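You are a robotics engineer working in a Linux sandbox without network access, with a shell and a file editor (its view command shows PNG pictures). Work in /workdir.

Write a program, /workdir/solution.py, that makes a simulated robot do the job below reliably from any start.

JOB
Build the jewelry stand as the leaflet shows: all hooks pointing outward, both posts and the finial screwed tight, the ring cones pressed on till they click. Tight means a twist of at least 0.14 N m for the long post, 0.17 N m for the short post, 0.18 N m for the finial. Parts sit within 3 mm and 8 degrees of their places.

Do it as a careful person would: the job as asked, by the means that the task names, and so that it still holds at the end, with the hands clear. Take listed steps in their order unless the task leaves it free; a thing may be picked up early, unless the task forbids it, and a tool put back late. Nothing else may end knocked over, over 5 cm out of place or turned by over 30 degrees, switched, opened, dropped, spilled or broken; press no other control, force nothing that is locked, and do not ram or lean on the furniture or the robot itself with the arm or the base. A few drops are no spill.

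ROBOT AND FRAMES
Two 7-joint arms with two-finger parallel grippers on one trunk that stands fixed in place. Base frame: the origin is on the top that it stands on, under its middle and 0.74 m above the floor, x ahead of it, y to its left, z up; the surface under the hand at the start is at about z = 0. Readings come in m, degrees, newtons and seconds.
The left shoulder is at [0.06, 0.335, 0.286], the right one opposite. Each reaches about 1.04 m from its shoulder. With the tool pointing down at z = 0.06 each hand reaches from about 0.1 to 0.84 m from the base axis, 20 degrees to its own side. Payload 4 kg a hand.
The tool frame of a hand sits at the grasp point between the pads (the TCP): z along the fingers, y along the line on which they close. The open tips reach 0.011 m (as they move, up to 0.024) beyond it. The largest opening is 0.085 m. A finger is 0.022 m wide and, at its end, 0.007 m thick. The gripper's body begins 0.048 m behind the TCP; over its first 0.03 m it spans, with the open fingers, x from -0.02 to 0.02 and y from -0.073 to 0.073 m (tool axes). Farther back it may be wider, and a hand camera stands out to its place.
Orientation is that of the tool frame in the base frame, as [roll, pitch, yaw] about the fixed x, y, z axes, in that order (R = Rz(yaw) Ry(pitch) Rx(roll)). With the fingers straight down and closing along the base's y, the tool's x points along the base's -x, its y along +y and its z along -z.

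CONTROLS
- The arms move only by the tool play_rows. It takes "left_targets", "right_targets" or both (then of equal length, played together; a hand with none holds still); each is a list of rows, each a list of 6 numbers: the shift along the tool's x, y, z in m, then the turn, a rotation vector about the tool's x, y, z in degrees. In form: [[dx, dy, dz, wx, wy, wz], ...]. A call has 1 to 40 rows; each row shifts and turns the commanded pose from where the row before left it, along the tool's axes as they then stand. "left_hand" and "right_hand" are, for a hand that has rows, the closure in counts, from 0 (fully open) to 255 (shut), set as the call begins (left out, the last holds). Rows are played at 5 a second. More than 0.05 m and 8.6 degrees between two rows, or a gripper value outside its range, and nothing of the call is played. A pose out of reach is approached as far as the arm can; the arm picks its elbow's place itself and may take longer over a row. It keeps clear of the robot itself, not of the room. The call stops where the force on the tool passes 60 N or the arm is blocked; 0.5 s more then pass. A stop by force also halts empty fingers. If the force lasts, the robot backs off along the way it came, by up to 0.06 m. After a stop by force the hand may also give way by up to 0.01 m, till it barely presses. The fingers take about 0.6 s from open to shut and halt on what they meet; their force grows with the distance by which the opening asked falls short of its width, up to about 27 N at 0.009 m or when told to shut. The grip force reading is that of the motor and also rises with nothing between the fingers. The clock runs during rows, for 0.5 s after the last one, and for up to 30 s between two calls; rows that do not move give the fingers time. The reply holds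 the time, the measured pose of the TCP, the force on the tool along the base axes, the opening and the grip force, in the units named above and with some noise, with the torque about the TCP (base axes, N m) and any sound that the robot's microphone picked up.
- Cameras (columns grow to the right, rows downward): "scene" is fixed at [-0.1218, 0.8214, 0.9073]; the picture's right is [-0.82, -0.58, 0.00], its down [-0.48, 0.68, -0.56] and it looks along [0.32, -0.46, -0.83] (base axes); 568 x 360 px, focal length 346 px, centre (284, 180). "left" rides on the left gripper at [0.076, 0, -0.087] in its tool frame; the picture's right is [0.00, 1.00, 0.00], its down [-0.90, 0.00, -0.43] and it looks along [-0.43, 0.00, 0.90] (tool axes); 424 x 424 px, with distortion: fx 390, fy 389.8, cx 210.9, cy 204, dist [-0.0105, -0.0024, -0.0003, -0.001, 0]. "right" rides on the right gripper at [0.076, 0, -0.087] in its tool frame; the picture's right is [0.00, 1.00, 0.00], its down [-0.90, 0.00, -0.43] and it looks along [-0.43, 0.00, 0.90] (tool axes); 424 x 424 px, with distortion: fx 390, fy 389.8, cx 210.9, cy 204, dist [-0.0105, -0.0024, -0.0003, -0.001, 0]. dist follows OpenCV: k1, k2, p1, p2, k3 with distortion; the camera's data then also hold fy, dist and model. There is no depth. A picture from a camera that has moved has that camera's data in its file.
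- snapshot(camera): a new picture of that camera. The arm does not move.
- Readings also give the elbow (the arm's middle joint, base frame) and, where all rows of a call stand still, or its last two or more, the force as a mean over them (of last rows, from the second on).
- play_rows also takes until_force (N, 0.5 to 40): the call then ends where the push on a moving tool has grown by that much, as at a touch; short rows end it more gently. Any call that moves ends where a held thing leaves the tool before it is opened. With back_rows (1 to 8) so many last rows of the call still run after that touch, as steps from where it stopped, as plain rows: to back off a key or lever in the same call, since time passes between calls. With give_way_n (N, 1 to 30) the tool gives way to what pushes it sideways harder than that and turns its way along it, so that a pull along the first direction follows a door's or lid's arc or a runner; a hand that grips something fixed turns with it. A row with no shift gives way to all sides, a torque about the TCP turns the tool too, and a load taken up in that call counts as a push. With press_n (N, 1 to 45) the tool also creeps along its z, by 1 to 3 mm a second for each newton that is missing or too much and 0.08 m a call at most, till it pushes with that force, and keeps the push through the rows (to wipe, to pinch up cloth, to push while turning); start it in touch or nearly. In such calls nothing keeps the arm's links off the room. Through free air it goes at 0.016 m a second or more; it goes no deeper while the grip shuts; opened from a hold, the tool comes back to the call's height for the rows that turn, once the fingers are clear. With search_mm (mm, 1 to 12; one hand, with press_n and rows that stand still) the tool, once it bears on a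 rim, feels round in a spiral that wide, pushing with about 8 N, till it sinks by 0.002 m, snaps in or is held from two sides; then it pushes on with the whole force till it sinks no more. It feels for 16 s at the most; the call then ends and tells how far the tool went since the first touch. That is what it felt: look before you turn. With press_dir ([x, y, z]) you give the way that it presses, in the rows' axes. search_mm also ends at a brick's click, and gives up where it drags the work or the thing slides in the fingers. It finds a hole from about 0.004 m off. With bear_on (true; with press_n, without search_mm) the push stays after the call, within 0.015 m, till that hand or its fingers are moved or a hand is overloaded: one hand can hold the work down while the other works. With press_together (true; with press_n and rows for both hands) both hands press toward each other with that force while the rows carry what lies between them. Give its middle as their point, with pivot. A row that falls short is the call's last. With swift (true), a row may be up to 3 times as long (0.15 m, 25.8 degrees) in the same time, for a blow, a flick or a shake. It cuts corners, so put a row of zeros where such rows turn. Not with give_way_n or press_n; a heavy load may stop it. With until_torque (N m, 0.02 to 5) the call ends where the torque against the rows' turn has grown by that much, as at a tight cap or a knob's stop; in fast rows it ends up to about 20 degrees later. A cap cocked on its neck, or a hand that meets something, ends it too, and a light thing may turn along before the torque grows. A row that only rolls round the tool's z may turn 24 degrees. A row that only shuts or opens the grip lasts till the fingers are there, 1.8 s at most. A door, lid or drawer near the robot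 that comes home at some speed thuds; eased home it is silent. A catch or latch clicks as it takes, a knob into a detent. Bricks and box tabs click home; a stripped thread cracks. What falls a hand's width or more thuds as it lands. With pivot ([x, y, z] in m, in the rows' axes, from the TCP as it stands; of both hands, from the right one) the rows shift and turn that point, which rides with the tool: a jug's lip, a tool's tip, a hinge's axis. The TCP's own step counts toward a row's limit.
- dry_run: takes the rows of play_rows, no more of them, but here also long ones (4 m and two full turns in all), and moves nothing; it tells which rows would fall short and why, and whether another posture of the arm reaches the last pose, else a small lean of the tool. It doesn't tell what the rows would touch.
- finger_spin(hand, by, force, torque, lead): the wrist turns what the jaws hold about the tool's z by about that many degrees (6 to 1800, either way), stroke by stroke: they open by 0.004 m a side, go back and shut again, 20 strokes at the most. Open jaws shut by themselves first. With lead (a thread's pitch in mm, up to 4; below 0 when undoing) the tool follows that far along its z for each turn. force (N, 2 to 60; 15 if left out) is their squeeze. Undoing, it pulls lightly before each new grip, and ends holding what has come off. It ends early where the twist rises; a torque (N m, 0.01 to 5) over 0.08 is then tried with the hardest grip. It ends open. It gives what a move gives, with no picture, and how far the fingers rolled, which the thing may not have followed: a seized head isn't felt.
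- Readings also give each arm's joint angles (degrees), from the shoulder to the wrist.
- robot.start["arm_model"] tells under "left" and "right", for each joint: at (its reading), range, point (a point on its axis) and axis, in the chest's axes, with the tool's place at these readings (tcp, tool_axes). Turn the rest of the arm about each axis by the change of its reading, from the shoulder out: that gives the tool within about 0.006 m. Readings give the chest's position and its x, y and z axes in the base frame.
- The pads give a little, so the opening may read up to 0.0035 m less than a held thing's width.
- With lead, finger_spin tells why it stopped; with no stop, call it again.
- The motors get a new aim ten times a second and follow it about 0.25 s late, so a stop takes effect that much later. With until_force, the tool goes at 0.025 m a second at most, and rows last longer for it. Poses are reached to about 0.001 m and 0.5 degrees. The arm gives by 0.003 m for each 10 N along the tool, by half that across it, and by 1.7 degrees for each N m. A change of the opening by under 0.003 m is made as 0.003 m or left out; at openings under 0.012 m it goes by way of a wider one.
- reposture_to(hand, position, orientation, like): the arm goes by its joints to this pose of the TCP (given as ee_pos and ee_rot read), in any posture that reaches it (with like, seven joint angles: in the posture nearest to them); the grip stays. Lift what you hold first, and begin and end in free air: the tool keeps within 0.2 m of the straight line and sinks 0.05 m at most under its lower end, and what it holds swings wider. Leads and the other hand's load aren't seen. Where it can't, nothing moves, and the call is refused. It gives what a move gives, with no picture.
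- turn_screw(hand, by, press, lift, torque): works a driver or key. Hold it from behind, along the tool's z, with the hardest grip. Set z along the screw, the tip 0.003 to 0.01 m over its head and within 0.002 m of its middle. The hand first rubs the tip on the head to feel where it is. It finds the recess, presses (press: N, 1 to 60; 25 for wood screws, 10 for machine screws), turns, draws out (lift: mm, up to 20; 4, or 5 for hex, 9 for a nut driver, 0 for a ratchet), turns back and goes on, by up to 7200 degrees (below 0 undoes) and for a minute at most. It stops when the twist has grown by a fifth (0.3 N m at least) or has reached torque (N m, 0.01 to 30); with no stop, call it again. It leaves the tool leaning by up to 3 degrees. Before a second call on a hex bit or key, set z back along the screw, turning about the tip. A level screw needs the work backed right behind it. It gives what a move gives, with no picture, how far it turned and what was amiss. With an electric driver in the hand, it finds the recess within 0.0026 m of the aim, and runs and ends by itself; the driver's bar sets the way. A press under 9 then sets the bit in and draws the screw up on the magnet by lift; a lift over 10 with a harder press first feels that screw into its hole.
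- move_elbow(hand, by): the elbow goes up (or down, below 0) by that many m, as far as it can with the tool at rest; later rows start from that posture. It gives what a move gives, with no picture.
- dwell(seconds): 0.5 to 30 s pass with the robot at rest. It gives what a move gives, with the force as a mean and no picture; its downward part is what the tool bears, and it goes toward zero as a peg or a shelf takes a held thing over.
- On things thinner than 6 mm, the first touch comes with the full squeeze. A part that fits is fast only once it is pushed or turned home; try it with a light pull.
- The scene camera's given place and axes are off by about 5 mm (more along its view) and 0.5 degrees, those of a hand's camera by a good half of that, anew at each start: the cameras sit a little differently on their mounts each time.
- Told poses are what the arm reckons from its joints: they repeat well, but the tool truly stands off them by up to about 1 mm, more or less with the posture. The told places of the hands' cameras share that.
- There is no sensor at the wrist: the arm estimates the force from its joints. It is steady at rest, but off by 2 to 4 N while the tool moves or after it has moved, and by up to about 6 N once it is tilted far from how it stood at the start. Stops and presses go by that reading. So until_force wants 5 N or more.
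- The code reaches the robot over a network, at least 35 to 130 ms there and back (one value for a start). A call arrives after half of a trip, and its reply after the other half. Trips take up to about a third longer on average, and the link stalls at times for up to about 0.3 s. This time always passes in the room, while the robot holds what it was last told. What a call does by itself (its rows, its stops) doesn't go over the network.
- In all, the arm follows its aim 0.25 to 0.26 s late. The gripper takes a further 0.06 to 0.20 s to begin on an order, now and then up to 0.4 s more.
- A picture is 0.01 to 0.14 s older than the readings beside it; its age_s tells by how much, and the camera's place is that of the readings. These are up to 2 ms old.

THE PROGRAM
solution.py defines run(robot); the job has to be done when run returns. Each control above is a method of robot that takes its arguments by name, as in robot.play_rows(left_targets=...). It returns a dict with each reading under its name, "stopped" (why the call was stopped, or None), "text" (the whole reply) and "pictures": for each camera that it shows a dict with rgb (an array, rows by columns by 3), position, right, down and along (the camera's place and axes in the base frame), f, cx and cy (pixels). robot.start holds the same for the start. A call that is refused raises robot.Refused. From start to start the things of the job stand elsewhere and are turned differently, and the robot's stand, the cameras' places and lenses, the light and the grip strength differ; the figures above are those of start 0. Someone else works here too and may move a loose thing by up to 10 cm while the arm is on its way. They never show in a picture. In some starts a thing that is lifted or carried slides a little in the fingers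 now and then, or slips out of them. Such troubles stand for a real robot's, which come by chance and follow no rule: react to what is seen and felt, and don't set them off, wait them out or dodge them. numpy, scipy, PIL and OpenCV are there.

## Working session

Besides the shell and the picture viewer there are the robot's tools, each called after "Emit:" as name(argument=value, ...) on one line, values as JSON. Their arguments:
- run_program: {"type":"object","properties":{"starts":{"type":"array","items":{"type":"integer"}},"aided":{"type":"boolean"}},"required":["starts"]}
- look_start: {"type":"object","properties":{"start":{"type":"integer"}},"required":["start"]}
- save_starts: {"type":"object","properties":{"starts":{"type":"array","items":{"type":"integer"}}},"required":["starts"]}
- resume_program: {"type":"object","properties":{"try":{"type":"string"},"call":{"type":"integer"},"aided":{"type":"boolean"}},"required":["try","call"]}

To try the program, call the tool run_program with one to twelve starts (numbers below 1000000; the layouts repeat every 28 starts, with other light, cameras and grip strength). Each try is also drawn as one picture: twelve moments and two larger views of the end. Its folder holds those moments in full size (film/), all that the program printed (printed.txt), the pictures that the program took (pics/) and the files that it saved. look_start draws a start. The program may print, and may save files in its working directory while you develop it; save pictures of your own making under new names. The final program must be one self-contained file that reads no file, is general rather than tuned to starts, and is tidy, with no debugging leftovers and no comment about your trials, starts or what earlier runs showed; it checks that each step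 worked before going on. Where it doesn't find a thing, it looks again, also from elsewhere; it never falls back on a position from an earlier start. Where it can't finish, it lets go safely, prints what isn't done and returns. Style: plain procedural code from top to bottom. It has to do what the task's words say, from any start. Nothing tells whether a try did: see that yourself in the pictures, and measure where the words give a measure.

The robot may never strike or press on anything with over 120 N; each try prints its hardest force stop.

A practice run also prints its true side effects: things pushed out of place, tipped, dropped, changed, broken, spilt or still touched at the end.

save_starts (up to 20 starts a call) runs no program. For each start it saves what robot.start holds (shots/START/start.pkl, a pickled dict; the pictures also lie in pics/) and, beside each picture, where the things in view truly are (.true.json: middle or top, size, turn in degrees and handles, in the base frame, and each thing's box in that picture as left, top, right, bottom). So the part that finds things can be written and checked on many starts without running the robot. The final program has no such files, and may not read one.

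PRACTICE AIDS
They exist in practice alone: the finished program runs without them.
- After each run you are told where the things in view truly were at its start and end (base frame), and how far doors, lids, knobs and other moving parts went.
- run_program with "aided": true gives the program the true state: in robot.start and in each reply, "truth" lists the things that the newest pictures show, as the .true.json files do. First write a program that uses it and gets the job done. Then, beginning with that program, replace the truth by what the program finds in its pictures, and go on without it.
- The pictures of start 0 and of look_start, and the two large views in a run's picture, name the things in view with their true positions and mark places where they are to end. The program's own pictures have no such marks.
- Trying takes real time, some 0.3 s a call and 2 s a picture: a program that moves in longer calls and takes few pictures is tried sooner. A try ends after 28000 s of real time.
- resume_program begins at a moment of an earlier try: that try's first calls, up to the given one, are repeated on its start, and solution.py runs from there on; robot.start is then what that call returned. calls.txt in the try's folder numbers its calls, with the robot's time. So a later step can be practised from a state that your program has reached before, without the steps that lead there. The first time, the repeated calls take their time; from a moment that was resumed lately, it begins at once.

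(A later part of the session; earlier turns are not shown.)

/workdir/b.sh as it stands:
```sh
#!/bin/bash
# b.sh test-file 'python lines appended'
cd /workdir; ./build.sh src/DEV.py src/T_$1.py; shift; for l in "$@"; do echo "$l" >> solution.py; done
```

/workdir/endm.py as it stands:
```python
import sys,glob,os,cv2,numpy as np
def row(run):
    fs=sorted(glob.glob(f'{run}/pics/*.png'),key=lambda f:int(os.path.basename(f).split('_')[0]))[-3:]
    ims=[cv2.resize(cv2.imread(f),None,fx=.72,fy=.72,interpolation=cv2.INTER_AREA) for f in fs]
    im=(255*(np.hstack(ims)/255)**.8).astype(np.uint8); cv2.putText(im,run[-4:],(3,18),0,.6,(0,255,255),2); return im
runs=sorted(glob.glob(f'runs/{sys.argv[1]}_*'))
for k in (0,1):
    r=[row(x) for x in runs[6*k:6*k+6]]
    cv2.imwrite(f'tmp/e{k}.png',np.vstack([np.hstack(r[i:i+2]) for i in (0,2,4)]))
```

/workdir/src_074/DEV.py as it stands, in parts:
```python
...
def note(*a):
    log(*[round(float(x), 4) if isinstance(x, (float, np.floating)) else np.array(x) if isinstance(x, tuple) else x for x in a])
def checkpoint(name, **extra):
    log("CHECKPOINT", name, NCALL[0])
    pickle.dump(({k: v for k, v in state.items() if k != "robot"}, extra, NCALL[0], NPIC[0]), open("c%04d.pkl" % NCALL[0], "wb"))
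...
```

```bash
cd /workdir && grep -v "picture\|CHECK\|  #" runs/075_start2832/log.txt | cut -c1-170 | tail -n +10 | head -24; diff tmp/final_074.py solution.py | head -120; sed -n 100,125p runs/074_start2832/calls.txt | tr '\n' ';'
```

```text
  192.2 EXAMINED short hook 0.2962 [-0.024   0.5475 -0.4289  0.4374  0.903   0.0032]
  192.2 PLAN mirror [('l', [0], 0, 26, [0.38, 0.5]), ('l', [0], 0, 39, [0.34, 0.35])]
  199.2 spot mirror 0.9349 1.0 [0.3776 0.4966 0.0002]
  206.8 gripped 0.0081 0.008 [0.0006 0.     0.0002]
  219.3 stand 0.8753 [ 0.0013 -0.0009  0.0001] 0.0944
  219.3 grip mirror 0.9597 [-0.     -0.0001 -0.0003] 0.1137
  225.6 at [-0.0003 -0.0001  0.0013]
  225.6 at [-0.0003 -0.0001  0.0013]
  225.6 at [-0.0003 -0.0001  0.0013]
  225.6 at [-0.0003 -0.0001  0.0013]
  230.1 stand 0.9113 [0.     0.0001 0.0004] -0.0256
  234.0 stand 0.8603 [ 0.0008 -0.      0.0005] -0.0344
  234.0 sits mirror 0.7168 stuck 0.698 [0.0006 0.0001 0.0026] 2.8611
  234.0 Traceback (most recent call last):
  File "solution.py", line 2384, in run
    build()
    ~~~~~^^
  File "solution.py", line 2287, in build
    advance(kind)
    ~~~~~~~^^^^^^
  File "solution.py", line 2401, in advance
    if kind != "mirror": raise KeyError("done")
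                         ^^^^^^^^^^^^^^^^^^^^^^
KeyError: 'done'
173a174
> WHOLE_MIRROR = [np.vstack(SHAPE["mirror"][:-1]), block(-17, 17, -3, 3, 0, 20)]
1036c1037
<         "things": [], "slab": None, "stand lost": False, "last": None,
---
>         "things": [], "slab": None, "stand lost": 0, "last": None,
1317c1318,1319
<     "long post": side_grasps("long post", (8, 12.4), (25, 12.4), (68, 12.4)) + round_grasps(12.4, 48),
---
>     "long post": side_grasps("long post", (8, 12.4), (25, 12.4), (68, 12.4))
>     + grasps_at((0, 0, 58), (0, 0, 1), (0, 1, 0), 24.8, True, 900) + round_grasps(12.4, 48),
1470a1473,1485
> def measure_rim_grip(view):
>     """A mirror that is held across its rim can roll and swing between the pads; its tab shows how far."""
>     held = state["held"]
>     centre, to_tab = held["pose"] @ shift(*MIDDLE["mirror"]), shift(*-MIDDLE["mirror"])
>     guesses = [centre @ turn("x", swing) @ turn("y", roll) @ to_tab for swing in (0, 10, -10, 20, -20) for roll in (0, 7, -7, 14, -14)]
>     fits = [best_fit([(view, colour, WHOLE_MIRROR, view["free"])], guesses, (0.5, 2, 2, 8, 8, 2), centre, (12, 8, 5, 3, 2))
>             for colour in ("brass", "sharp")]
>     pose, match, _ = max(fits, key=lambda result: result[1])
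>     if match > 0.6:
>         held["pose"], held["grip"] = pose, inverse(view["tool"]) @ pose
>     return match > 0.6
> 
> 
1473a1489,1490
>     if held["kind"] == "mirror" and held["width"] > 0.04:
>         return measure_rim_grip(view)
1534c1551
<     """Finds out how far the top hub has turned on its post, and where that stands."""
---
>     """Finds out how far the top hub has turned on its post, and where that stands; tells whether it was seen."""
1540a1558,1559
>             return True
>     return False
1545c1564
<     track_hub(view)
---
>     hub_seen = track_hub(view)
1547,1548c1566,1569
<     if match < 0.35:
<         state["stand lost"] = True
---
>     if match >= 0.35:
>         move_things(fitted(), level(change, near))
>     elif not hub_seen:
>         state["stand lost"] = 1
1550d1570
<     move_things(fitted(), level(change, near))
1877a1898,1899
>         if pose is None and kind in HOOKS:
>             return check_fitted([part], middle_of(part))
2167c2189
<     """Finds the slab after it has been shifted."""
---
>     """Finds the slab after it has been shifted. Vain looks are counted, as a held part may be hiding it."""
2173a2196
>         state["stand lost"] += 1
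2178c2201
<     state["stand lost"] = False
---
>     state["stand lost"] = 0
2191c2214,2216
<     if state["stand lost"]:
---
>     if state["stand lost"] > 3 and state["held"]:
>         deliver(None)
>     elif state["stand lost"]:
100 319.6 s play_rows;101 321.7 s reposture_to;102 321.8 s snapshot;103 325.9 s play_rows;104 327.7 s play_rows;105 329.2 s play_rows;106 331.0 s play_rows;107 336.1 s reposture_to;108 340.7 s reposture_to;109 343.0 s reposture_to;110 344.2 s play_rows;111 344.4 s snapshot;112 348.7 s play_rows;113 350.9 s play_rows;114 352.4 s play_rows;115 353.2 s play_rows;116 356.3 s play_rows;117 362.6 s reposture_to;118 365.7 s reposture_to;119 367.9 s reposture_to;120 370.0 s reposture_to;121 374.5 s reposture_to;122 374.6 s snapshot;123 378.1 s play_rows;124 379.5 s play_rows;125 381.4 s play_rows;
```

```bash
cd /workdir && cp solution.py tmp/final_076.py && ls runs/075_start2832/c*.pkl | tr '\n' ' '; C=$(grep "CHECKPOINT mirror" runs/075_start2832/log.txt | tail -1 | awk '{printf "%04d",$4}'); echo $C; ./b.sh a "RESUME='/workdir/runs/075_start2832/c$C.pkl'" '_adv, _res = advance, restore' 'def advance(kind):' '    if kind != "mirror": raise KeyError("done")' '    _adv(kind)' 'def restore(robot, path):' '    _res(robot, path)' '    m, g = state["held"], GRASPS["mirror"][10]' '    state["trail"] = {hand: [] for hand in HANDS}' '    m.update(hand="left", grasp=g, grip=inverse(g["tool"]), width=opening("left"), pose=tool_pose("left") @ inverse(g["tool"]))' '    note("held", m["pose"][:3, 3], m["pose"][:3, 2], m["width"])'
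```

```text
runs/075_start2832/c0040.pkl runs/075_start2832/c0047.pkl runs/075_start2832/c0049.pkl runs/075_start2832/c0055.pkl runs/075_start2832/c0058.pkl runs/075_start2832/c0069.pkl runs/075_start2832/c0075.pkl runs/075_start2832/c0077.pkl runs/075_start2832/c0086.pkl 0075
2398 solution.py
```

Emit:
resume_program(try="074_start2832", call=121)

```text
start 2832: the program ran to its end; ended at 415 s after 19 calls; force stops 0; side effects: none; picture: runs/076_start2832/film.png
truly, at the start (base frame, m): marble slab middle [0.29, 0.25, 0.016], turned -90.0 degrees; earring dish middle [0.129, 0.426, 0.013], turned -31.0 degrees; two-sided mirror middle [0.378, 0.497, 0.041], turned -56.0 degrees; six-way hub middle [0.187, -0.007, 0.013], turned -119.0 degrees; long hook middle [0.408, 0.041, 0.007], turned -22.0 degrees; long hook middle [0.405, -0.098, 0.007], turned -122.0 degrees; long hook middle [0.55, -0.05, 0.007], turned 61.0 degrees; long hook middle [0.266, -0.069, 0.005], turned 98.0 degrees; four-way hub middle [0.446, 0.385, 0.013], turned 94.0 degrees; short hook middle [0.359, 0.613, 0.007], turned -98.0 degrees; short hook middle [0.484, 0.526, 0.007], turned -15.0 degrees; short hook middle [0.129, 0.651, 0.007], turned 52.0 degrees; short hook middle [0.16, 0.33, 0.007], turned -85.0 degrees; ring cone middle [0.468, 0.179, 0.008], turned 158.0 degrees; ring cone middle [0.429, -0.184, 0.008], turned -39.0 degrees; ring cone middle [0.154, 0.139, 0.008], turned -129.0 degrees
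truly, at the end (base frame, m): marble slab middle [0.29, 0.25, 0.016], turned -90.0 degrees; earring dish middle [0.281, 0.46, 0.013], turned -62.0 degrees; two-sided mirror middle [0.336, 0.35, 0.059], turned -90.0 degrees; six-way hub middle [0.187, -0.007, 0.013], turned -119.0 degrees; long hook middle [0.113, 0.235, 0.007], turned 31.0 degrees; long hook middle [0.408, 0.041, 0.007], turned -22.0 degrees; long hook middle [0.405, -0.098, 0.007], turned -122.0 degrees; long hook middle [0.55, -0.05, 0.007], turned 61.0 degrees; long hook middle [0.266, -0.069, 0.005], turned 98.0 degrees; long hook middle [0.187, -0.229, 0.007], turned 97.0 degrees; four-way hub middle [0.446, 0.385, 0.013], turned 94.0 degrees; short hook middle [0.359, 0.613, 0.007], turned -98.0 degrees; short hook middle [0.484, 0.526, 0.007], turned -15.0 degrees; short hook middle [0.129, 0.651, 0.007], turned 52.0 degrees; short hook middle [0.195, -0.125, 0.007], turned -30.0 degrees; ring cone middle [0.468, 0.179, 0.008], turned 158.0 degrees
['CRASH'] 415 55 142 MB
```

```bash
cd /workdir && cp tmp/final_076.py solution.py && rm -rf src_077 && cp -r src src_077 && grep -v "picture\|CHECK\|  #" runs/076_start2832/log.txt | cut -c1-170 | head -18
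```

```text
  209.9 held [0.3947 0.4715 0.0865] [-0.3954  0.5863  0.7071] 0.0081
  375.4 stand 0.9304 [ 0.0007 -0.0006  0.0003] 0.053
  375.4 grip mirror 0.5406 [-0.0002  0.0002  0.002 ] 1.1128
  375.4 DOUBTFUL
  391.9 SETTLED [ 0.0009 -0.0002 -0.0001] [0.0009 0.0851]
  400.2 at [ 0.001  -0.0004  0.0117]
  400.2 at [ 0.001  -0.0004  0.0117]
  400.2 at [ 0.001  -0.0004  0.0117]
  408.6 at [-0.0002 -0.0056 -0.0004]
  408.6 at [-0.0002 -0.0056 -0.0004]
  408.6 at [-0.0002 -0.0056 -0.0004]
  412.7 stand 0.6087 [0.0003 0.0006 0.0004] 0.2271
  414.9 stand 0.8529 [-0.0013 -0.0014  0.0001] -0.169
  414.9 sits mirror 0.6667 stuck 0.5581 [ 0.0006 -0.      0.0005] 2.5921
  414.9 Traceback (most recent call last):
  File "solution.py", line 2384, in run
    build()
    ~~~~~^^
```

```bash
cd /workdir && ./b.sh a "RESUME='/workdir/runs/075_start2832/c0075.pkl'" '_adv, _res = advance, restore' 'def advance(kind):' '    if kind != "mirror": raise KeyError("done")' '    _adv(kind)' 'def restore(robot, path):' '    _res(robot, path)' '    m, g = state["held"], GRASPS["mirror"][10]' '    state["trail"], state["reading"] = {hand: [] for hand in HANDS}, robot.start' '    m.update(hand="left", grasp=g, grip=inverse(g["tool"]), width=opening("left"), pose=tool_pose("left") @ inverse(g["tool"]))' '    note("held", m["pose"][:3, 3], m["pose"][:3, 2], m["width"])'
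```

```text
2398 solution.py
```

Emit:
resume_program(try="074_start2832", call=121)

```text
start 2832: the program ran to its end; ended at 389 s after 11 calls; force stops 0; side effects: none; picture: runs/077_start2832/film.png
truly, at the start (base frame, m): marble slab middle [0.29, 0.25, 0.016], turned -90.0 degrees; earring dish middle [0.129, 0.426, 0.013], turned -31.0 degrees; two-sided mirror middle [0.378, 0.497, 0.041], turned -56.0 degrees; six-way hub middle [0.187, -0.007, 0.013], turned -119.0 degrees; long hook middle [0.408, 0.041, 0.007], turned -22.0 degrees; long hook middle [0.405, -0.098, 0.007], turned -122.0 degrees; long hook middle [0.55, -0.05, 0.007], turned 61.0 degrees; long hook middle [0.266, -0.069, 0.005], turned 98.0 degrees; four-way hub middle [0.446, 0.385, 0.013], turned 94.0 degrees; short hook middle [0.359, 0.613, 0.007], turned -98.0 degrees; short hook middle [0.484, 0.526, 0.007], turned -15.0 degrees; short hook middle [0.129, 0.651, 0.007], turned 52.0 degrees; short hook middle [0.16, 0.33, 0.007], turned -85.0 degrees; ring cone middle [0.468, 0.179, 0.008], turned 158.0 degrees; ring cone middle [0.429, -0.184, 0.008], turned -39.0 degrees; ring cone middle [0.154, 0.139, 0.008], turned -129.0 degrees
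truly, at the end (base frame, m): marble slab middle [0.29, 0.25, 0.016], turned -90.0 degrees; earring dish middle [0.281, 0.46, 0.013], turned -62.0 degrees; two-sided mirror middle [0.336, 0.35, 0.059], turned -90.0 degrees; six-way hub middle [0.187, -0.007, 0.013], turned -119.0 degrees; long hook middle [0.113, 0.235, 0.007], turned 31.0 degrees; long hook middle [0.408, 0.041, 0.007], turned -22.0 degrees; long hook middle [0.405, -0.098, 0.007], turned -122.0 degrees; long hook middle [0.55, -0.05, 0.007], turned 61.0 degrees; long hook middle [0.266, -0.069, 0.005], turned 98.0 degrees; long hook middle [0.187, -0.229, 0.007], turned 97.0 degrees; four-way hub middle [0.446, 0.385, 0.013], turned 94.0 degrees; short hook middle [0.359, 0.613, 0.007], turned -98.0 degrees; short hook middle [0.484, 0.526, 0.007], turned -15.0 degrees; short hook middle [0.129, 0.651, 0.007], turned 52.0 degrees; short hook middle [0.195, -0.125, 0.007], turned -30.0 degrees; ring cone middle [0.468, 0.179, 0.008], turned 158.0 degrees
['CRASH'] 389 22 141 MB
```

```bash
cd /workdir && cp tmp/final_076.py solution.py && grep -v "picture\|CHECK\|  #" runs/077_start2832/log.txt | cut -c1-170 | head -18
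```

```text
  374.4 held [0.3358 0.35   0.078 ] [-0. -0.  1.] 0.0632
  375.3 stand 0.9304 [ 0.0008 -0.0006  0.0002] 0.0537
  375.3 rim grip 0.9007 [-0.0057 -0.0055 -0.0007] [0.008  8.5323]
  382.4 at [0.0008 0.0011 0.0016]
  382.4 at [0.0008 0.0011 0.0016]
  382.4 at [0.0008 0.0011 0.0016]
  382.4 at [0.0008 0.0011 0.0016]
  386.5 stand 0.6097 [0.0005 0.0001 0.0004] 0.0386
  388.9 stand 0.8521 [-0.0011 -0.0011  0.0002] -0.0567
  388.9 sits mirror 0.6557 stuck 0.5109 [-0.0003  0.0001  0.0019] 1.1568
  388.9 Traceback (most recent call last):
  File "solution.py", line 2384, in run
    build()
    ~~~~~^^
  File "solution.py", line 2287, in build
    advance(kind)
    ~~~~~~~^^^^^^
  File "solution.py", line 2402, in advance
```

```bash
cd /workdir && python final.py && cmp solution.py tmp/final_076.py && grep -c "note(\|checkpoint(\|pickle\|open(" solution.py; tail -3 solution.py
```

```text
undefined set() 2292 lines; longest 159
0
    faults += [f"{part['kind']} not tight" for part in fitted(*SCREWED) if part.get("twist", 0) < 0.2]
    faults += ["a cone did not click" for cone in fitted("cone") if not cone.get("clicked")]
    print("Not done: " + ", ".join(faults) + "." if faults else "The stand is built.")
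```

Emit:
run_program(starts=[2836,2837,2838,2839,2840,2841,2842,2843,2844,2845])

```text
start 2836: the program ran to its end; ended at 2234 s after 828 calls; force stops 0; side effects: none; picture: runs/078_start2836/film.png
truly, at the start (base frame, m): marble slab middle [0.29, -0.25, 0.016], turned -90.0 degrees; earring dish middle [0.129, -0.09, 0.013], turned -11.0 degrees; two-sided mirror middle [0.346, -0.03, 0.041], turned -94.0 degrees; six-way hub middle [0.576, -0.48, 0.013], turned -87.0 degrees; long hook middle [0.166, -0.187, 0.007], turned 97.0 degrees; long hook middle [0.45, -0.391, 0.007], turned 76.0 degrees; four-way hub middle [0.461, -0.015, 0.013], turned -8.0 degrees; short hook middle [0.378, 0.154, 0.007], turned 157.0 degrees; short hook middle [0.153, 0.209, 0.007], turned 104.0 degrees; short hook middle [0.188, 0.112, 0.007], turned 55.0 degrees; short hook middle [0.128, -0.002, 0.007], turned 51.0 degrees; ring cone middle [0.158, -0.384, 0.008], turned -152.0 degrees; ring cone middle [0.413, -0.558, 0.008], turned 36.0 degrees; ring cone middle [0.42, -0.643, 0.008], turned -178.0 degrees; long post middle [0.398, -0.291, 0.054], turned -106.0 degrees; short post middle [0.37, 0.065, 0.013], turned -105.0 degrees
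truly, at the end (base frame, m): marble slab middle [0.29, -0.249, 0.016], turned -90.0 degrees; earring dish middle [0.262, -0.141, 0.031], turned -98.0 degrees; two-sided mirror middle [0.336, -0.149, 0.059], turned -90.0 degrees; six-way hub middle [0.29, -0.249, 0.101], turned -34.0 degrees; long hook middle [0.344, -0.286, 0.108], turned -34.0 degrees; long hook middle [0.295, -0.184, 0.108], turned 86.0 degrees; long hook middle [0.231, -0.278, 0.108], turned -154.0 degrees; long hook middle [0.236, -0.212, 0.108], turned 146.0 degrees; long hook middle [0.285, -0.316, 0.106], turned -94.0 degrees; long hook middle [0.35, -0.22, 0.106], turned 26.0 degrees; four-way hub middle [0.289, -0.249, 0.167], turned -3.0 degrees; short hook middle [0.345, -0.253, 0.174], turned -5.0 degrees; short hook middle [0.234, -0.247, 0.174], turned 177.0 degrees; short hook middle [0.287, -0.305, 0.174], turned -94.0 degrees; short hook middle [0.292, -0.193, 0.174], turned 86.0 degrees; ring cone middle [0.33, -0.339, 0.047], turned 62.0 degrees
At the short hook: the short hook was not gripped well.
At the short hook: the short hook is not where it was.
The stand is built.

start 2837: the program ran to its end; ended at 2133 s after 770 calls; force stops 0; side effects: none; picture: runs/078_start2837/film.png
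truly, at the start (base frame, m): marble slab middle [0.29, -0.15, 0.016], turned -90.0 degrees; earring dish middle [0.193, 0.08, 0.013], turned -102.0 degrees; two-sided mirror middle [0.308, 0.07, 0.041], turned -62.0 degrees; six-way hub middle [0.462, -0.349, 0.013], turned 40.0 degrees; long hook middle [0.341, -0.601, 0.009], turned -103.0 degrees; long hook middle [0.421, -0.469, 0.007], turned 25.0 degrees; long hook middle [0.256, -0.459, 0.007], turned 93.0 degrees; long hook middle [0.229, -0.341, 0.007], turned 112.0 degrees; long hook middle [0.179, -0.651, 0.007], turned 87.0 degrees; long hook middle [0.064, -0.457, 0.007], turned 76.0 degrees; four-way hub middle [0.448, 0.092, 0.013], turned 98.0 degrees; short hook middle [0.368, 0.213, 0.007], turned -63.0 degrees; short hook middle [0.18, 0.005, 0.007], turned -108.0 degrees; short hook middle [0.138, -0.212, 0.007], turned 42.0 degrees; ring cone middle [0.098, -0.539, 0.008], turned -76.0 degrees; ring cone middle [0.396, -0.54, 0.008], turned 137.0 degrees
truly, at the end (base frame, m): marble slab middle [0.29, -0.15, 0.016], turned -90.0 degrees; earring dish middle [0.262, -0.042, 0.031], turned -70.0 degrees; two-sided mirror middle [0.336, -0.05, 0.059], turned -90.0 degrees; six-way hub middle [0.29, -0.15, 0.101], turned 90.0 degrees; long hook middle [0.233, -0.116, 0.108], turned 150.0 degrees; long hook middle [0.348, -0.183, 0.108], turned -30.0 degrees; long hook middle [0.234, -0.183, 0.108], turned -148.0 degrees; long hook middle [0.291, -0.084, 0.108], turned 90.0 degrees; long hook middle [0.347, -0.117, 0.108], turned 30.0 degrees; long hook middle [0.29, -0.216, 0.108], turned -90.0 degrees; four-way hub middle [0.29, -0.15, 0.167], turned 89.0 degrees; short hook middle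 [0.29, -0.205, 0.174], turned -90.0 degrees; short hook middle [0.291, -0.094, 0.174], turned 90.0 degrees; short hook middle [0.346, -0.15, 0.174], turned 1.0 degrees; short hook middle [0.235, -0.148, 0.174], turned 178.0 degrees; ring cone middle [0.25, -0.24, 0.047], turned 101.0 degrees
The stand is built.

start 2838: the program ran to its end; ended at 2499 s after 929 calls; force stops 0; side effects: none; picture: runs/078_start2838/film.png
truly, at the start (base frame, m): marble slab middle [0.24, 0.0, 0.016], turned -90.0 degrees; earring dish middle [0.536, 0.275, 0.013], turned -109.0 degrees; two-sided mirror middle [0.216, 0.224, 0.041], turned -81.0 degrees; six-way hub middle [0.416, -0.305, 0.013], turned -85.0 degrees; long hook middle [0.454, 0.114, 0.007], turned 75.0 degrees; long hook middle [0.24, -0.502, 0.007], turned -105.0 degrees; long hook middle [0.182, -0.391, 0.007], turned 121.0 degrees; four-way hub middle [0.415, 0.215, 0.013], turned -90.0 degrees; ring cone middle [0.4, -0.015, 0.008], turned -47.0 degrees; ring cone middle [0.39, -0.19, 0.008], turned 131.0 degrees; ring cone middle [0.404, -0.42, 0.008], turned -54.0 degrees; long post middle [0.408, -0.066, 0.054], turned -86.0 degrees; finial middle [0.115, 0.026, 0.014], turned 78.0 degrees; leaflet middle [0.6, -0.089, 0.133], turned -89.0 degrees; long hook holder middle [0.265, -0.31, 0.01], turned -90.0 degrees
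truly, at the end (base frame, m): marble slab middle [0.24, 0.0, 0.016], turned -90.0 degrees; earring dish middle [0.212, 0.108, 0.031], turned -138.0 degrees; two-sided mirror middle [0.286, 0.101, 0.059], turned -90.0 degrees; six-way hub middle [0.24, 0.0, 0.101], turned -29.0 degrees; long hook middle [0.24, -0.066, 0.108], turned -91.0 degrees; long hook middle [0.297, -0.033, 0.108], turned -30.0 degrees; long hook middle [0.239, 0.066, 0.108], turned 91.0 degrees; long hook middle [0.182, -0.034, 0.106], turned -149.0 degrees; long hook middle [0.182, 0.032, 0.108], turned 151.0 degrees; long hook middle [0.298, 0.033, 0.106], turned 30.0 degrees; four-way hub middle [0.24, 0.0, 0.167], turned -91.0 degrees; short hook middle [0.24, -0.056, 0.174], turned -91.0 degrees; short hook middle [0.296, -0.001, 0.174], turned -1.0 degrees; short hook middle [0.185, 0.0, 0.174], turned -179.0 degrees; short hook middle [0.241, 0.056, 0.174], turned 88.0 degrees; ring cone middle [0.2, -0.09, 0.047], turned -39.0 degrees
At the six-way hub: the six-way hub slipped out of the fingers.
At the long hook: the long hook was not gripped well.
At the long hook: the long hook is not where it was.
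At the long hook: the long hook slipped out of the fingers.
At the long hook: the long hook slipped out of the fingers.
At the long hook: the long hook sits badly in the fingers.
At the short hook: the short hook slipped out of the fingers.
At the short hook: the short hook slipped out of the fingers.
The stand is built.

start 2839: the program ran to its end; ended at 2227 s after 812 calls; force stops 0; side effects: none; picture: runs/078_start2839/film.png
truly, at the start (base frame, m): marble slab middle [0.31, -0.055, 0.016], turned -90.0 degrees; earring dish middle [0.147, 0.089, 0.013], turned 34.0 degrees; two-sided mirror middle [0.284, 0.17, 0.041], turned -97.0 degrees; six-way hub middle [0.457, -0.293, 0.013], turned -93.0 degrees; long hook middle [0.126, -0.188, 0.007], turned -55.0 degrees; long hook middle [0.508, -0.519, 0.007], turned 175.0 degrees; long hook middle [0.193, -0.164, 0.007], turned 100.0 degrees; long hook middle [0.487, -0.198, 0.007], turned 177.0 degrees; long hook middle [0.504, -0.406, 0.007], turned 89.0 degrees; four-way hub middle [0.464, -0.026, 0.013], turned -174.0 degrees; short hook middle [0.351, 0.313, 0.007], turned 15.0 degrees; short hook middle [0.366, 0.445, 0.007], turned 14.0 degrees; short hook middle [0.433, 0.312, 0.007], turned -121.0 degrees; short hook middle [0.568, 0.169, 0.007], turned 132.0 degrees; ring cone middle [0.488, -0.119, 0.008], turned -123.0 degrees; ring cone middle [0.372, -0.297, 0.008], turned 88.0 degrees
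truly, at the end (base frame, m): marble slab middle [0.31, -0.055, 0.016], turned -90.0 degrees; earring dish middle [0.281, 0.053, 0.031], turned -16.0 degrees; two-sided mirror middle [0.355, 0.045, 0.059], turned -90.0 degrees; six-way hub middle [0.31, -0.055, 0.101], turned -31.0 degrees; long hook middle [0.254, -0.021, 0.108], turned 149.0 degrees; long hook middle [0.367, -0.09, 0.106], turned -31.0 degrees; long hook middle [0.309, -0.122, 0.106], turned -91.0 degrees; long hook middle [0.367, -0.024, 0.108], turned 29.0 degrees; long hook middle [0.252, -0.087, 0.108], turned -152.0 degrees; long hook middle [0.311, 0.011, 0.106], turned 89.0 degrees; four-way hub middle [0.31, -0.055, 0.167], turned -179.0 degrees; short hook middle [0.309, 0.001, 0.174], turned 92.0 degrees; short hook middle [0.366, -0.055, 0.174], turned -1.0 degrees; short hook middle [0.312, -0.111, 0.174], turned -88.0 degrees; short hook middle [0.255, -0.057, 0.174], turned -179.0 degrees; ring cone middle [0.27, -0.145, 0.047], turned 27.0 degrees
At the cone: there is no room to grip the cone.
At the six-way hub: there was no way to fit a six-way hub.
At the six-way hub: there was no way to fit a six-way hub.
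The stand is built.

start 2840: the program ran to its end; ended at 2021 s after 742 calls; force stops 0; side effects: none; picture: runs/078_start2840/film.png
truly, at the start (base frame, m): marble slab middle [0.29, 0.35, 0.016], turned -90.0 degrees; earring dish middle [0.172, 0.479, 0.013], turned 76.0 degrees; two-sided mirror middle [0.3, 0.571, 0.041], turned -123.0 degrees; six-way hub middle [0.452, 0.518, 0.013], turned 92.0 degrees; long hook middle [0.503, 0.007, 0.007], turned 152.0 degrees; long hook middle [0.237, -0.009, 0.007], turned -131.0 degrees; long hook middle [0.399, 0.105, 0.007], turned -17.0 degrees; long hook middle [0.154, 0.387, 0.007], turned -155.0 degrees; long hook middle [0.453, -0.072, 0.007], turned -1.0 degrees; four-way hub middle [0.114, 0.682, 0.013], turned -129.0 degrees; short hook middle [0.153, 0.823, 0.007], turned -142.0 degrees; short hook middle [0.416, 0.76, 0.007], turned 127.0 degrees; short hook middle [0.304, 0.868, 0.007], turned 72.0 degrees; short hook middle [0.349, 0.768, 0.007], turned 83.0 degrees; ring cone middle [0.407, 0.267, 0.008], turned -113.0 degrees; ring cone middle [0.224, 0.075, 0.008], turned -120.0 degrees
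truly, at the end (base frame, m): marble slab middle [0.29, 0.351, 0.016], turned -90.0 degrees; earring dish middle [0.262, 0.459, 0.031], turned 46.0 degrees; two-sided mirror middle [0.336, 0.451, 0.059], turned -90.0 degrees; six-way hub middle [0.29, 0.351, 0.101], turned 92.0 degrees; long hook middle [0.293, 0.285, 0.108], turned -88.0 degrees; long hook middle [0.231, 0.382, 0.106], turned 152.0 degrees; long hook middle [0.288, 0.418, 0.106], turned 92.0 degrees; long hook middle [0.345, 0.386, 0.108], turned 32.0 degrees; long hook middle [0.348, 0.32, 0.108], turned -27.0 degrees; long hook middle [0.234, 0.315, 0.106], turned -148.0 degrees; four-way hub middle [0.29, 0.351, 0.167], turned -89.0 degrees; short hook middle [0.235, 0.351, 0.174], turned -179.0 degrees; short hook middle [0.29, 0.407, 0.174], turned 89.0 degrees; short hook middle [0.291, 0.295, 0.174], turned -89.0 degrees; short hook middle [0.346, 0.352, 0.174], turned 2.0 degrees; ring cone middle [0.33, 0.261, 0.047], turned -57.0 degrees
At the cone: the cone does not look as expected.
At the long hook: the long hook was not gripped well.
At the long hook: the long hook is not where it was.
The stand is built.

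start 2841: the program ran to its end; ended at 2809 s after 990 calls; force stops 2, the hardest at 60 N; side effects: none; picture: runs/078_start2841/film.png
truly, at the start (base frame, m): marble slab middle [0.382, 0.255, 0.016], turned -135.0 degrees; earring dish middle [0.359, 0.456, 0.013], turned 11.0 degrees; two-sided mirror middle [0.601, 0.359, 0.041], turned -140.0 degrees; six-way hub middle [0.351, 0.004, 0.013], turned -138.0 degrees; long hook middle [0.526, 0.134, 0.007], turned -75.0 degrees; long hook middle [0.183, 0.086, 0.007], turned 7.0 degrees; long hook middle [0.037, 0.157, 0.009], turned 150.0 degrees; long hook middle [0.121, -0.083, 0.007], turned 50.0 degrees; long hook middle [0.226, -0.196, 0.007], turned -35.0 degrees; long hook middle [0.274, -0.058, 0.007], turned -113.0 degrees; four-way hub middle [0.661, 0.273, 0.013], turned -46.0 degrees; short hook middle [0.719, 0.449, 0.007], turned -46.0 degrees; short hook middle [0.531, 0.584, 0.007], turned -165.0 degrees; short hook middle [0.456, 0.474, 0.007], turned -52.0 degrees; short hook middle [0.64, 0.49, 0.007], turned 79.0 degrees; ring cone middle [0.449, 0.172, 0.008], turned -180.0 degrees
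truly, at the end (base frame, m): marble slab middle [0.383, 0.248, 0.016], turned -134.0 degrees; earring dish middle [0.438, 0.345, 0.031], turned -40.0 degrees; two-sided mirror middle [0.485, 0.287, 0.059], turned -134.0 degrees; six-way hub middle [0.382, 0.248, 0.101], turned -135.0 degrees; long hook middle [0.399, 0.184, 0.106], turned -75.0 degrees; long hook middle [0.364, 0.312, 0.108], turned 105.0 degrees; long hook middle [0.318, 0.263, 0.108], turned 169.0 degrees; long hook middle [0.43, 0.293, 0.108], turned 40.0 degrees; long hook middle [0.446, 0.234, 0.108], turned -9.0 degrees; long hook middle [0.336, 0.2, 0.108], turned -132.0 degrees; four-way hub middle [0.382, 0.248, 0.167], turned -46.0 degrees; short hook middle [0.342, 0.21, 0.174], turned -138.0 degrees; short hook middle [0.421, 0.208, 0.174], turned -47.0 degrees; short hook middle [0.344, 0.288, 0.174], turned 133.0 degrees; short hook middle [0.423, 0.287, 0.174], turned 45.0 degrees; ring cone middle [0.348, 0.156, 0.047], turned -120.0 degrees
At the dish: the dish is not where it was.
At the cone: the cone does not look as expected.
At the cone: the cone slipped out of the fingers.
At the cone: the cone does not look as expected.
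At the cone: the cone does not look as expected.
At the long hook: the long hook slipped out of the fingers.
At the long hook: the long hook slipped out of the fingers.
At the long hook: there was no way to fit a long hook.
At the long hook: a long hook was missing.
At the long hook: there was no way to fit a long hook.
At the long hook: a long hook was missing.
At the long hook: there was no way to fit a long hook.
At the long hook: a long hook was missing.
At the long hook: there was no way to fit a long hook.
At the long hook: there was no way to fit a long hook.
At the short hook: there was no way to fit a short hook.
At the short hook: there was no way to fit a short hook.
At the short hook: there was no way to fit a short hook.
The stand is built.

start 2842: the program ran to its end; ended at 2402 s after 892 calls; force stops 0; side effects: none; picture: runs/078_start2842/film.png
truly, at the start (base frame, m): marble slab middle [0.304, -0.148, 0.016], turned -89.0 degrees; earring dish middle [0.101, -0.107, 0.013], turned -95.0 degrees; two-sided mirror middle [0.34, 0.059, 0.041], turned -85.0 degrees; six-way hub middle [0.463, -0.356, 0.013], turned -93.0 degrees; long hook middle [0.446, -0.507, 0.007], turned 173.0 degrees; long hook middle [0.024, -0.192, 0.007], turned 40.0 degrees; long hook middle [0.237, -0.511, 0.009], turned -102.0 degrees; long hook middle [0.401, -0.587, 0.007], turned 68.0 degrees; long hook middle [0.156, -0.433, 0.007], turned 90.0 degrees; four-way hub middle [0.362, 0.222, 0.013], turned -93.0 degrees; short hook middle [0.144, 0.066, 0.007], turned 158.0 degrees; short hook middle [0.485, 0.152, 0.007], turned -143.0 degrees; ring cone middle [0.37, -0.366, 0.008], turned 56.0 degrees; ring cone middle [0.246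, -0.589, 0.008], turned -34.0 degrees; ring cone middle [0.452, -0.438, 0.008], turned 173.0 degrees; long post middle [0.425, -0.274, 0.054], turned -89.0 degrees
truly, at the end (base frame, m): marble slab middle [0.303, -0.148, 0.016], turned -90.0 degrees; earring dish middle [0.274, -0.04, 0.031], turned -165.0 degrees; two-sided mirror middle [0.348, -0.048, 0.059], turned -90.0 degrees; six-way hub middle [0.304, -0.148, 0.101], turned -28.0 degrees; long hook middle [0.306, -0.213, 0.108], turned -87.0 degrees; long hook middle [0.247, -0.183, 0.106], turned -148.0 degrees; long hook middle [0.301, -0.081, 0.106], turned 92.0 degrees; long hook middle [0.36, -0.115, 0.108], turned 27.0 degrees; long hook middle [0.246, -0.116, 0.108], turned 150.0 degrees; long hook middle [0.362, -0.179, 0.108], turned -28.0 degrees; four-way hub middle [0.304, -0.148, 0.167], turned -90.0 degrees; short hook middle [0.359, -0.148, 0.174], turned 0.0 degrees; short hook middle [0.303, -0.092, 0.174], turned 90.0 degrees; short hook middle [0.248, -0.149, 0.174], turned -180.0 degrees; short hook middle [0.304, -0.204, 0.174], turned -89.0 degrees; ring cone middle [0.304, -0.273, 0.047], turned -99.0 degrees
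At the cone: there is no room to grip the cone.
At the long hook: the long hook slipped out of the fingers.
At the long hook: the long hook slipped out of the fingers.
At the short post: the short post sits badly in the fingers.
At the short hook: the short hook slipped out of the fingers.
At the short hook: there was no way to fit a short hook.
At the finial: the finial lies otherwise than expected.
At the finial: the finial does not look as expected.
The stand is built.

start 2843: the program ran to its end; ended at 2254 s after 856 calls; force stops 0; side effects: none; picture: runs/078_start2843/film.png
truly, at the start (base frame, m): marble slab middle [0.289, 0.26, 0.016], turned -90.0 degrees; earring dish middle [0.562, 0.584, 0.013], turned -79.0 degrees; two-sided mirror middle [0.315, 0.466, 0.041], turned -90.0 degrees; six-way hub middle [0.449, 0.021, 0.013], turned -170.0 degrees; long hook middle [0.239, 0.004, 0.007], turned 169.0 degrees; long hook middle [0.134, -0.081, 0.007], turned -22.0 degrees; long hook middle [0.5, -0.176, 0.007], turned -36.0 degrees; long hook middle [0.133, 0.063, 0.007], turned 71.0 degrees; long hook middle [0.575, -0.012, 0.007], turned -3.0 degrees; four-way hub middle [0.451, 0.337, 0.013], turned -50.0 degrees; short hook middle [0.472, 0.661, 0.007], turned -170.0 degrees; short hook middle [0.35, 0.71, 0.007], turned 119.0 degrees; short hook middle [0.096, 0.416, 0.007], turned -29.0 degrees; short hook middle [0.426, 0.586, 0.007], turned 71.0 degrees; ring cone middle [0.386, -0.072, 0.008], turned 24.0 degrees; ring cone middle [0.129, -0.042, 0.008], turned -116.0 degrees
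truly, at the end (base frame, m): marble slab middle [0.289, 0.259, 0.016], turned -90.0 degrees; earring dish middle [0.262, 0.368, 0.031], turned -127.0 degrees; two-sided mirror middle [0.336, 0.359, 0.059], turned -90.0 degrees; six-way hub middle [0.289, 0.259, 0.101], turned -147.0 degrees; long hook middle [0.286, 0.325, 0.108], turned 93.0 degrees; long hook middle [0.345, 0.295, 0.108], turned 33.0 degrees; long hook middle [0.233, 0.223, 0.106], turned -147.0 degrees; long hook middle [0.348, 0.23, 0.108], turned -25.0 degrees; long hook middle [0.23, 0.29, 0.106], turned 153.0 degrees; four-way hub middle [0.289, 0.259, 0.167], turned -91.0 degrees; short hook middle [0.288, 0.203, 0.174], turned -90.0 degrees; short hook middle [0.346, 0.257, 0.174], turned -2.0 degrees; short hook middle [0.291, 0.314, 0.174], turned 88.0 degrees; short hook middle [0.234, 0.26, 0.174], turned 179.0 degrees; ring cone middle [0.249, 0.17, 0.047], turned 30.0 degrees; ring cone middle [0.329, 0.169, 0.047], turned 17.0 degrees
At the dish: the dish lies otherwise than expected.
At the dish: the dish does not look as expected.
At the cone: the cone is not where it was.
At the long hook: the long hook slipped out of the fingers.
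At the short hook: the left arm finds no clear way.
At the short hook: there was no way to fit a short hook.
The stand is built.

start 2844: the program ran to its end; ended at 2259 s after 867 calls; force stops 0; side effects: none; picture: runs/078_start2844/film.png
truly, at the start (base frame, m): marble slab middle [0.29, -0.05, 0.016], turned -90.0 degrees; earring dish middle [0.507, -0.047, 0.013], turned -170.0 degrees; two-sided mirror middle [0.262, 0.174, 0.041], turned -102.0 degrees; six-way hub middle [0.526, -0.377, 0.013], turned 91.0 degrees; long hook middle [0.269, -0.248, 0.007], turned 89.0 degrees; long hook middle [0.283, -0.528, 0.007], turned 180.0 degrees; long hook middle [0.474, -0.15, 0.007], turned -92.0 degrees; long hook middle [0.095, -0.426, 0.007], turned -96.0 degrees; long hook middle [0.228, -0.599, 0.007], turned -136.0 degrees; long hook middle [0.435, -0.539, 0.007], turned -32.0 degrees; four-way hub middle [0.489, 0.193, 0.013], turned -95.0 degrees; short hook middle [0.207, 0.358, 0.007], turned -138.0 degrees; short hook middle [0.483, 0.07, 0.007], turned -106.0 degrees; short hook middle [0.186, 0.043, 0.007], turned -56.0 degrees; ring cone middle [0.183, -0.276, 0.008], turned -126.0 degrees; ring cone middle [0.405, -0.256, 0.008], turned -149.0 degrees
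truly, at the end (base frame, m): marble slab middle [0.29, -0.05, 0.016], turned -90.0 degrees; earring dish middle [0.263, 0.058, 0.031], turned -178.0 degrees; two-sided mirror middle [0.336, 0.05, 0.059], turned -90.0 degrees; six-way hub middle [0.291, -0.05, 0.101], turned 147.0 degrees; long hook middle [0.232, -0.079, 0.108], turned -153.0 degrees; long hook middle [0.236, -0.013, 0.108], turned 144.0 degrees; long hook middle [0.35, -0.02, 0.106], turned 27.0 degrees; long hook middle [0.294, 0.016, 0.108], turned 87.0 degrees; long hook middle [0.346, -0.085, 0.108], turned -32.0 degrees; long hook middle [0.287, -0.115, 0.108], turned -93.0 degrees; four-way hub middle [0.29, -0.05, 0.167], turned -93.0 degrees; short hook middle [0.235, -0.048, 0.174], turned 179.0 degrees; short hook middle [0.288, -0.106, 0.174], turned -90.0 degrees; short hook middle [0.293, 0.006, 0.174], turned 88.0 degrees; short hook middle [0.346, -0.053, 0.174], turned -4.0 degrees; ring cone middle [0.33, -0.14, 0.047], turned 122.0 degrees
At the short hook: there was no way to fit a short hook.
At the short hook: the right arm finds no clear way.
At the short hook: there was no way to fit a short hook.
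The stand is built.

start 2845: the program ran to its end; ended at 2955 s after 1112 calls; force stops 0; side effects: none; picture: runs/078_start2845/film.png
truly, at the start (base frame, m): marble slab middle [0.29, 0.35, 0.016], turned -90.0 degrees; earring dish middle [0.386, 0.789, 0.013], turned -92.0 degrees; two-sided mirror middle [0.273, 0.555, 0.041], turned -81.0 degrees; six-way hub middle [0.422, 0.077, 0.013], turned -69.0 degrees; long hook middle [0.489, 0.308, 0.007], turned -79.0 degrees; long hook middle [0.15, 0.4, 0.007], turned 79.0 degrees; long hook middle [0.264, 0.083, 0.007], turned 125.0 degrees; long hook middle [0.285, -0.184, 0.007], turned 96.0 degrees; long hook middle [0.106, 0.038, 0.007], turned -107.0 degrees; long hook middle [0.518, -0.081, 0.007], turned -79.0 degrees; four-way hub middle [0.485, 0.623, 0.013], turned 94.0 degrees; short hook middle [0.354, 0.637, 0.007], turned 120.0 degrees; short hook middle [0.329, 0.718, 0.007], turned -76.0 degrees; ring cone middle [0.19, 0.089, 0.008], turned -11.0 degrees; ring cone middle [0.159, 0.238, 0.008], turned -154.0 degrees; ring cone middle [0.224, -0.028, 0.008], turned 137.0 degrees
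truly, at the end (base frame, m): marble slab middle [0.29, 0.35, 0.016], turned -90.0 degrees; earring dish middle [0.262, 0.458, 0.031], turned -145.0 degrees; two-sided mirror middle [0.336, 0.45, 0.059], turned -90.0 degrees; six-way hub middle [0.29, 0.35, 0.101], turned -28.0 degrees; long hook middle [0.233, 0.316, 0.108], turned -150.0 degrees; long hook middle [0.287, 0.416, 0.107], turned 92.0 degrees; long hook middle [0.231, 0.38, 0.108], turned 154.0 degrees; long hook middle [0.292, 0.283, 0.106], turned -88.0 degrees; long hook middle [0.346, 0.384, 0.108], turned 31.0 degrees; long hook middle [0.348, 0.319, 0.108], turned -26.0 degrees; four-way hub middle [0.289, 0.35, 0.167], turned 92.0 degrees; short hook middle [0.234, 0.348, 0.174], turned -178.0 degrees; short hook middle [0.345, 0.352, 0.174], turned 2.0 degrees; short hook middle [0.291, 0.294, 0.174], turned -90.0 degrees; short hook middle [0.287, 0.406, 0.174], turned 92.0 degrees; ring cone middle [0.33, 0.26, 0.047], turned 0.0 degrees
At the mirror: the long hook slipped out of the fingers.
At the cone: the cone lies otherwise than expected.
At the cone: there is no room to grip the cone.
At the cone: the right arm finds no clear way.
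At the cone: the cone does not look as expected.
At the cone: the cone slipped out of the fingers.
At the cone: the right arm finds no clear way.
At the cone: the cone is not where it was.
At the long post: the long post sits badly in the fingers.
At the long hook: the long hook sits badly in the fingers.
At the long hook: there was no way to fit a long hook.
At the long hook: the long hook does not look as expected.
At the long hook: a long hook was missing.
At the long hook: there was no way to fit a long hook.
At the long hook: the long hook was not gripped well.
At the long hook: there was no way to fit a long hook.
At the long hook: the long hook was not gripped well.
At the long hook: there was no way to fit a long hook.
At the long hook: the long hook is not where it was.
At the long hook: the long hook was not gripped well.
At the long hook: there was no way to fit a long hook.
At the long hook: the long hook was not gripped well.
At the long hook: there was no way to fit a long hook.
At the long hook: there was no way to fit a long hook.
At the long hook: the long hook slipped out of the fingers.
At the four-way hub: the four-way hub sits badly in the fingers.
At the short hook: the short hook does not look as expected.
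At the short hook: the short hook slipped out of the fingers.
At the short hook: there was no way to fit a short hook.
At the finial: the finial slipped out of the fingers.
At the finial: the finial does not look as expected.
The stand is built.
```

```bash
cd /workdir && python endm.py 078; grep -v "play_rows$\|snapshot$\|reposture_to$\|finger_spin$\|dwell$" runs/078_start2841/calls.txt | head -6 | cut -c1-200; cat runs/078_start*/printed.txt | grep -c "slipped out"; grep -l "slipped out" runs/078_start*/printed.txt | wc -l; cmp solution.py tmp/final_076.py && echo same
```

```text
17
5
sameTraceback (most recent call last):
  File "/workdir/endm.py", line 9, in <module>
    cv2.imwrite(f'tmp/e{k}.png',np.vstack([np.hstack(r[i:i+2]) for i in (0,2,4)]))
                                           ~~~~~~~~~^^^^^^^^^^
    return _nx.concatenate(arrs, 1, dtype=dtype, casting=casting)
           ~~~~~~~~~~~~~~~^^^^^^^^^^^^^^^^^^^^^^^^^^^^^^^^^^^^^^^
ValueError: need at least one array to concatenate
```

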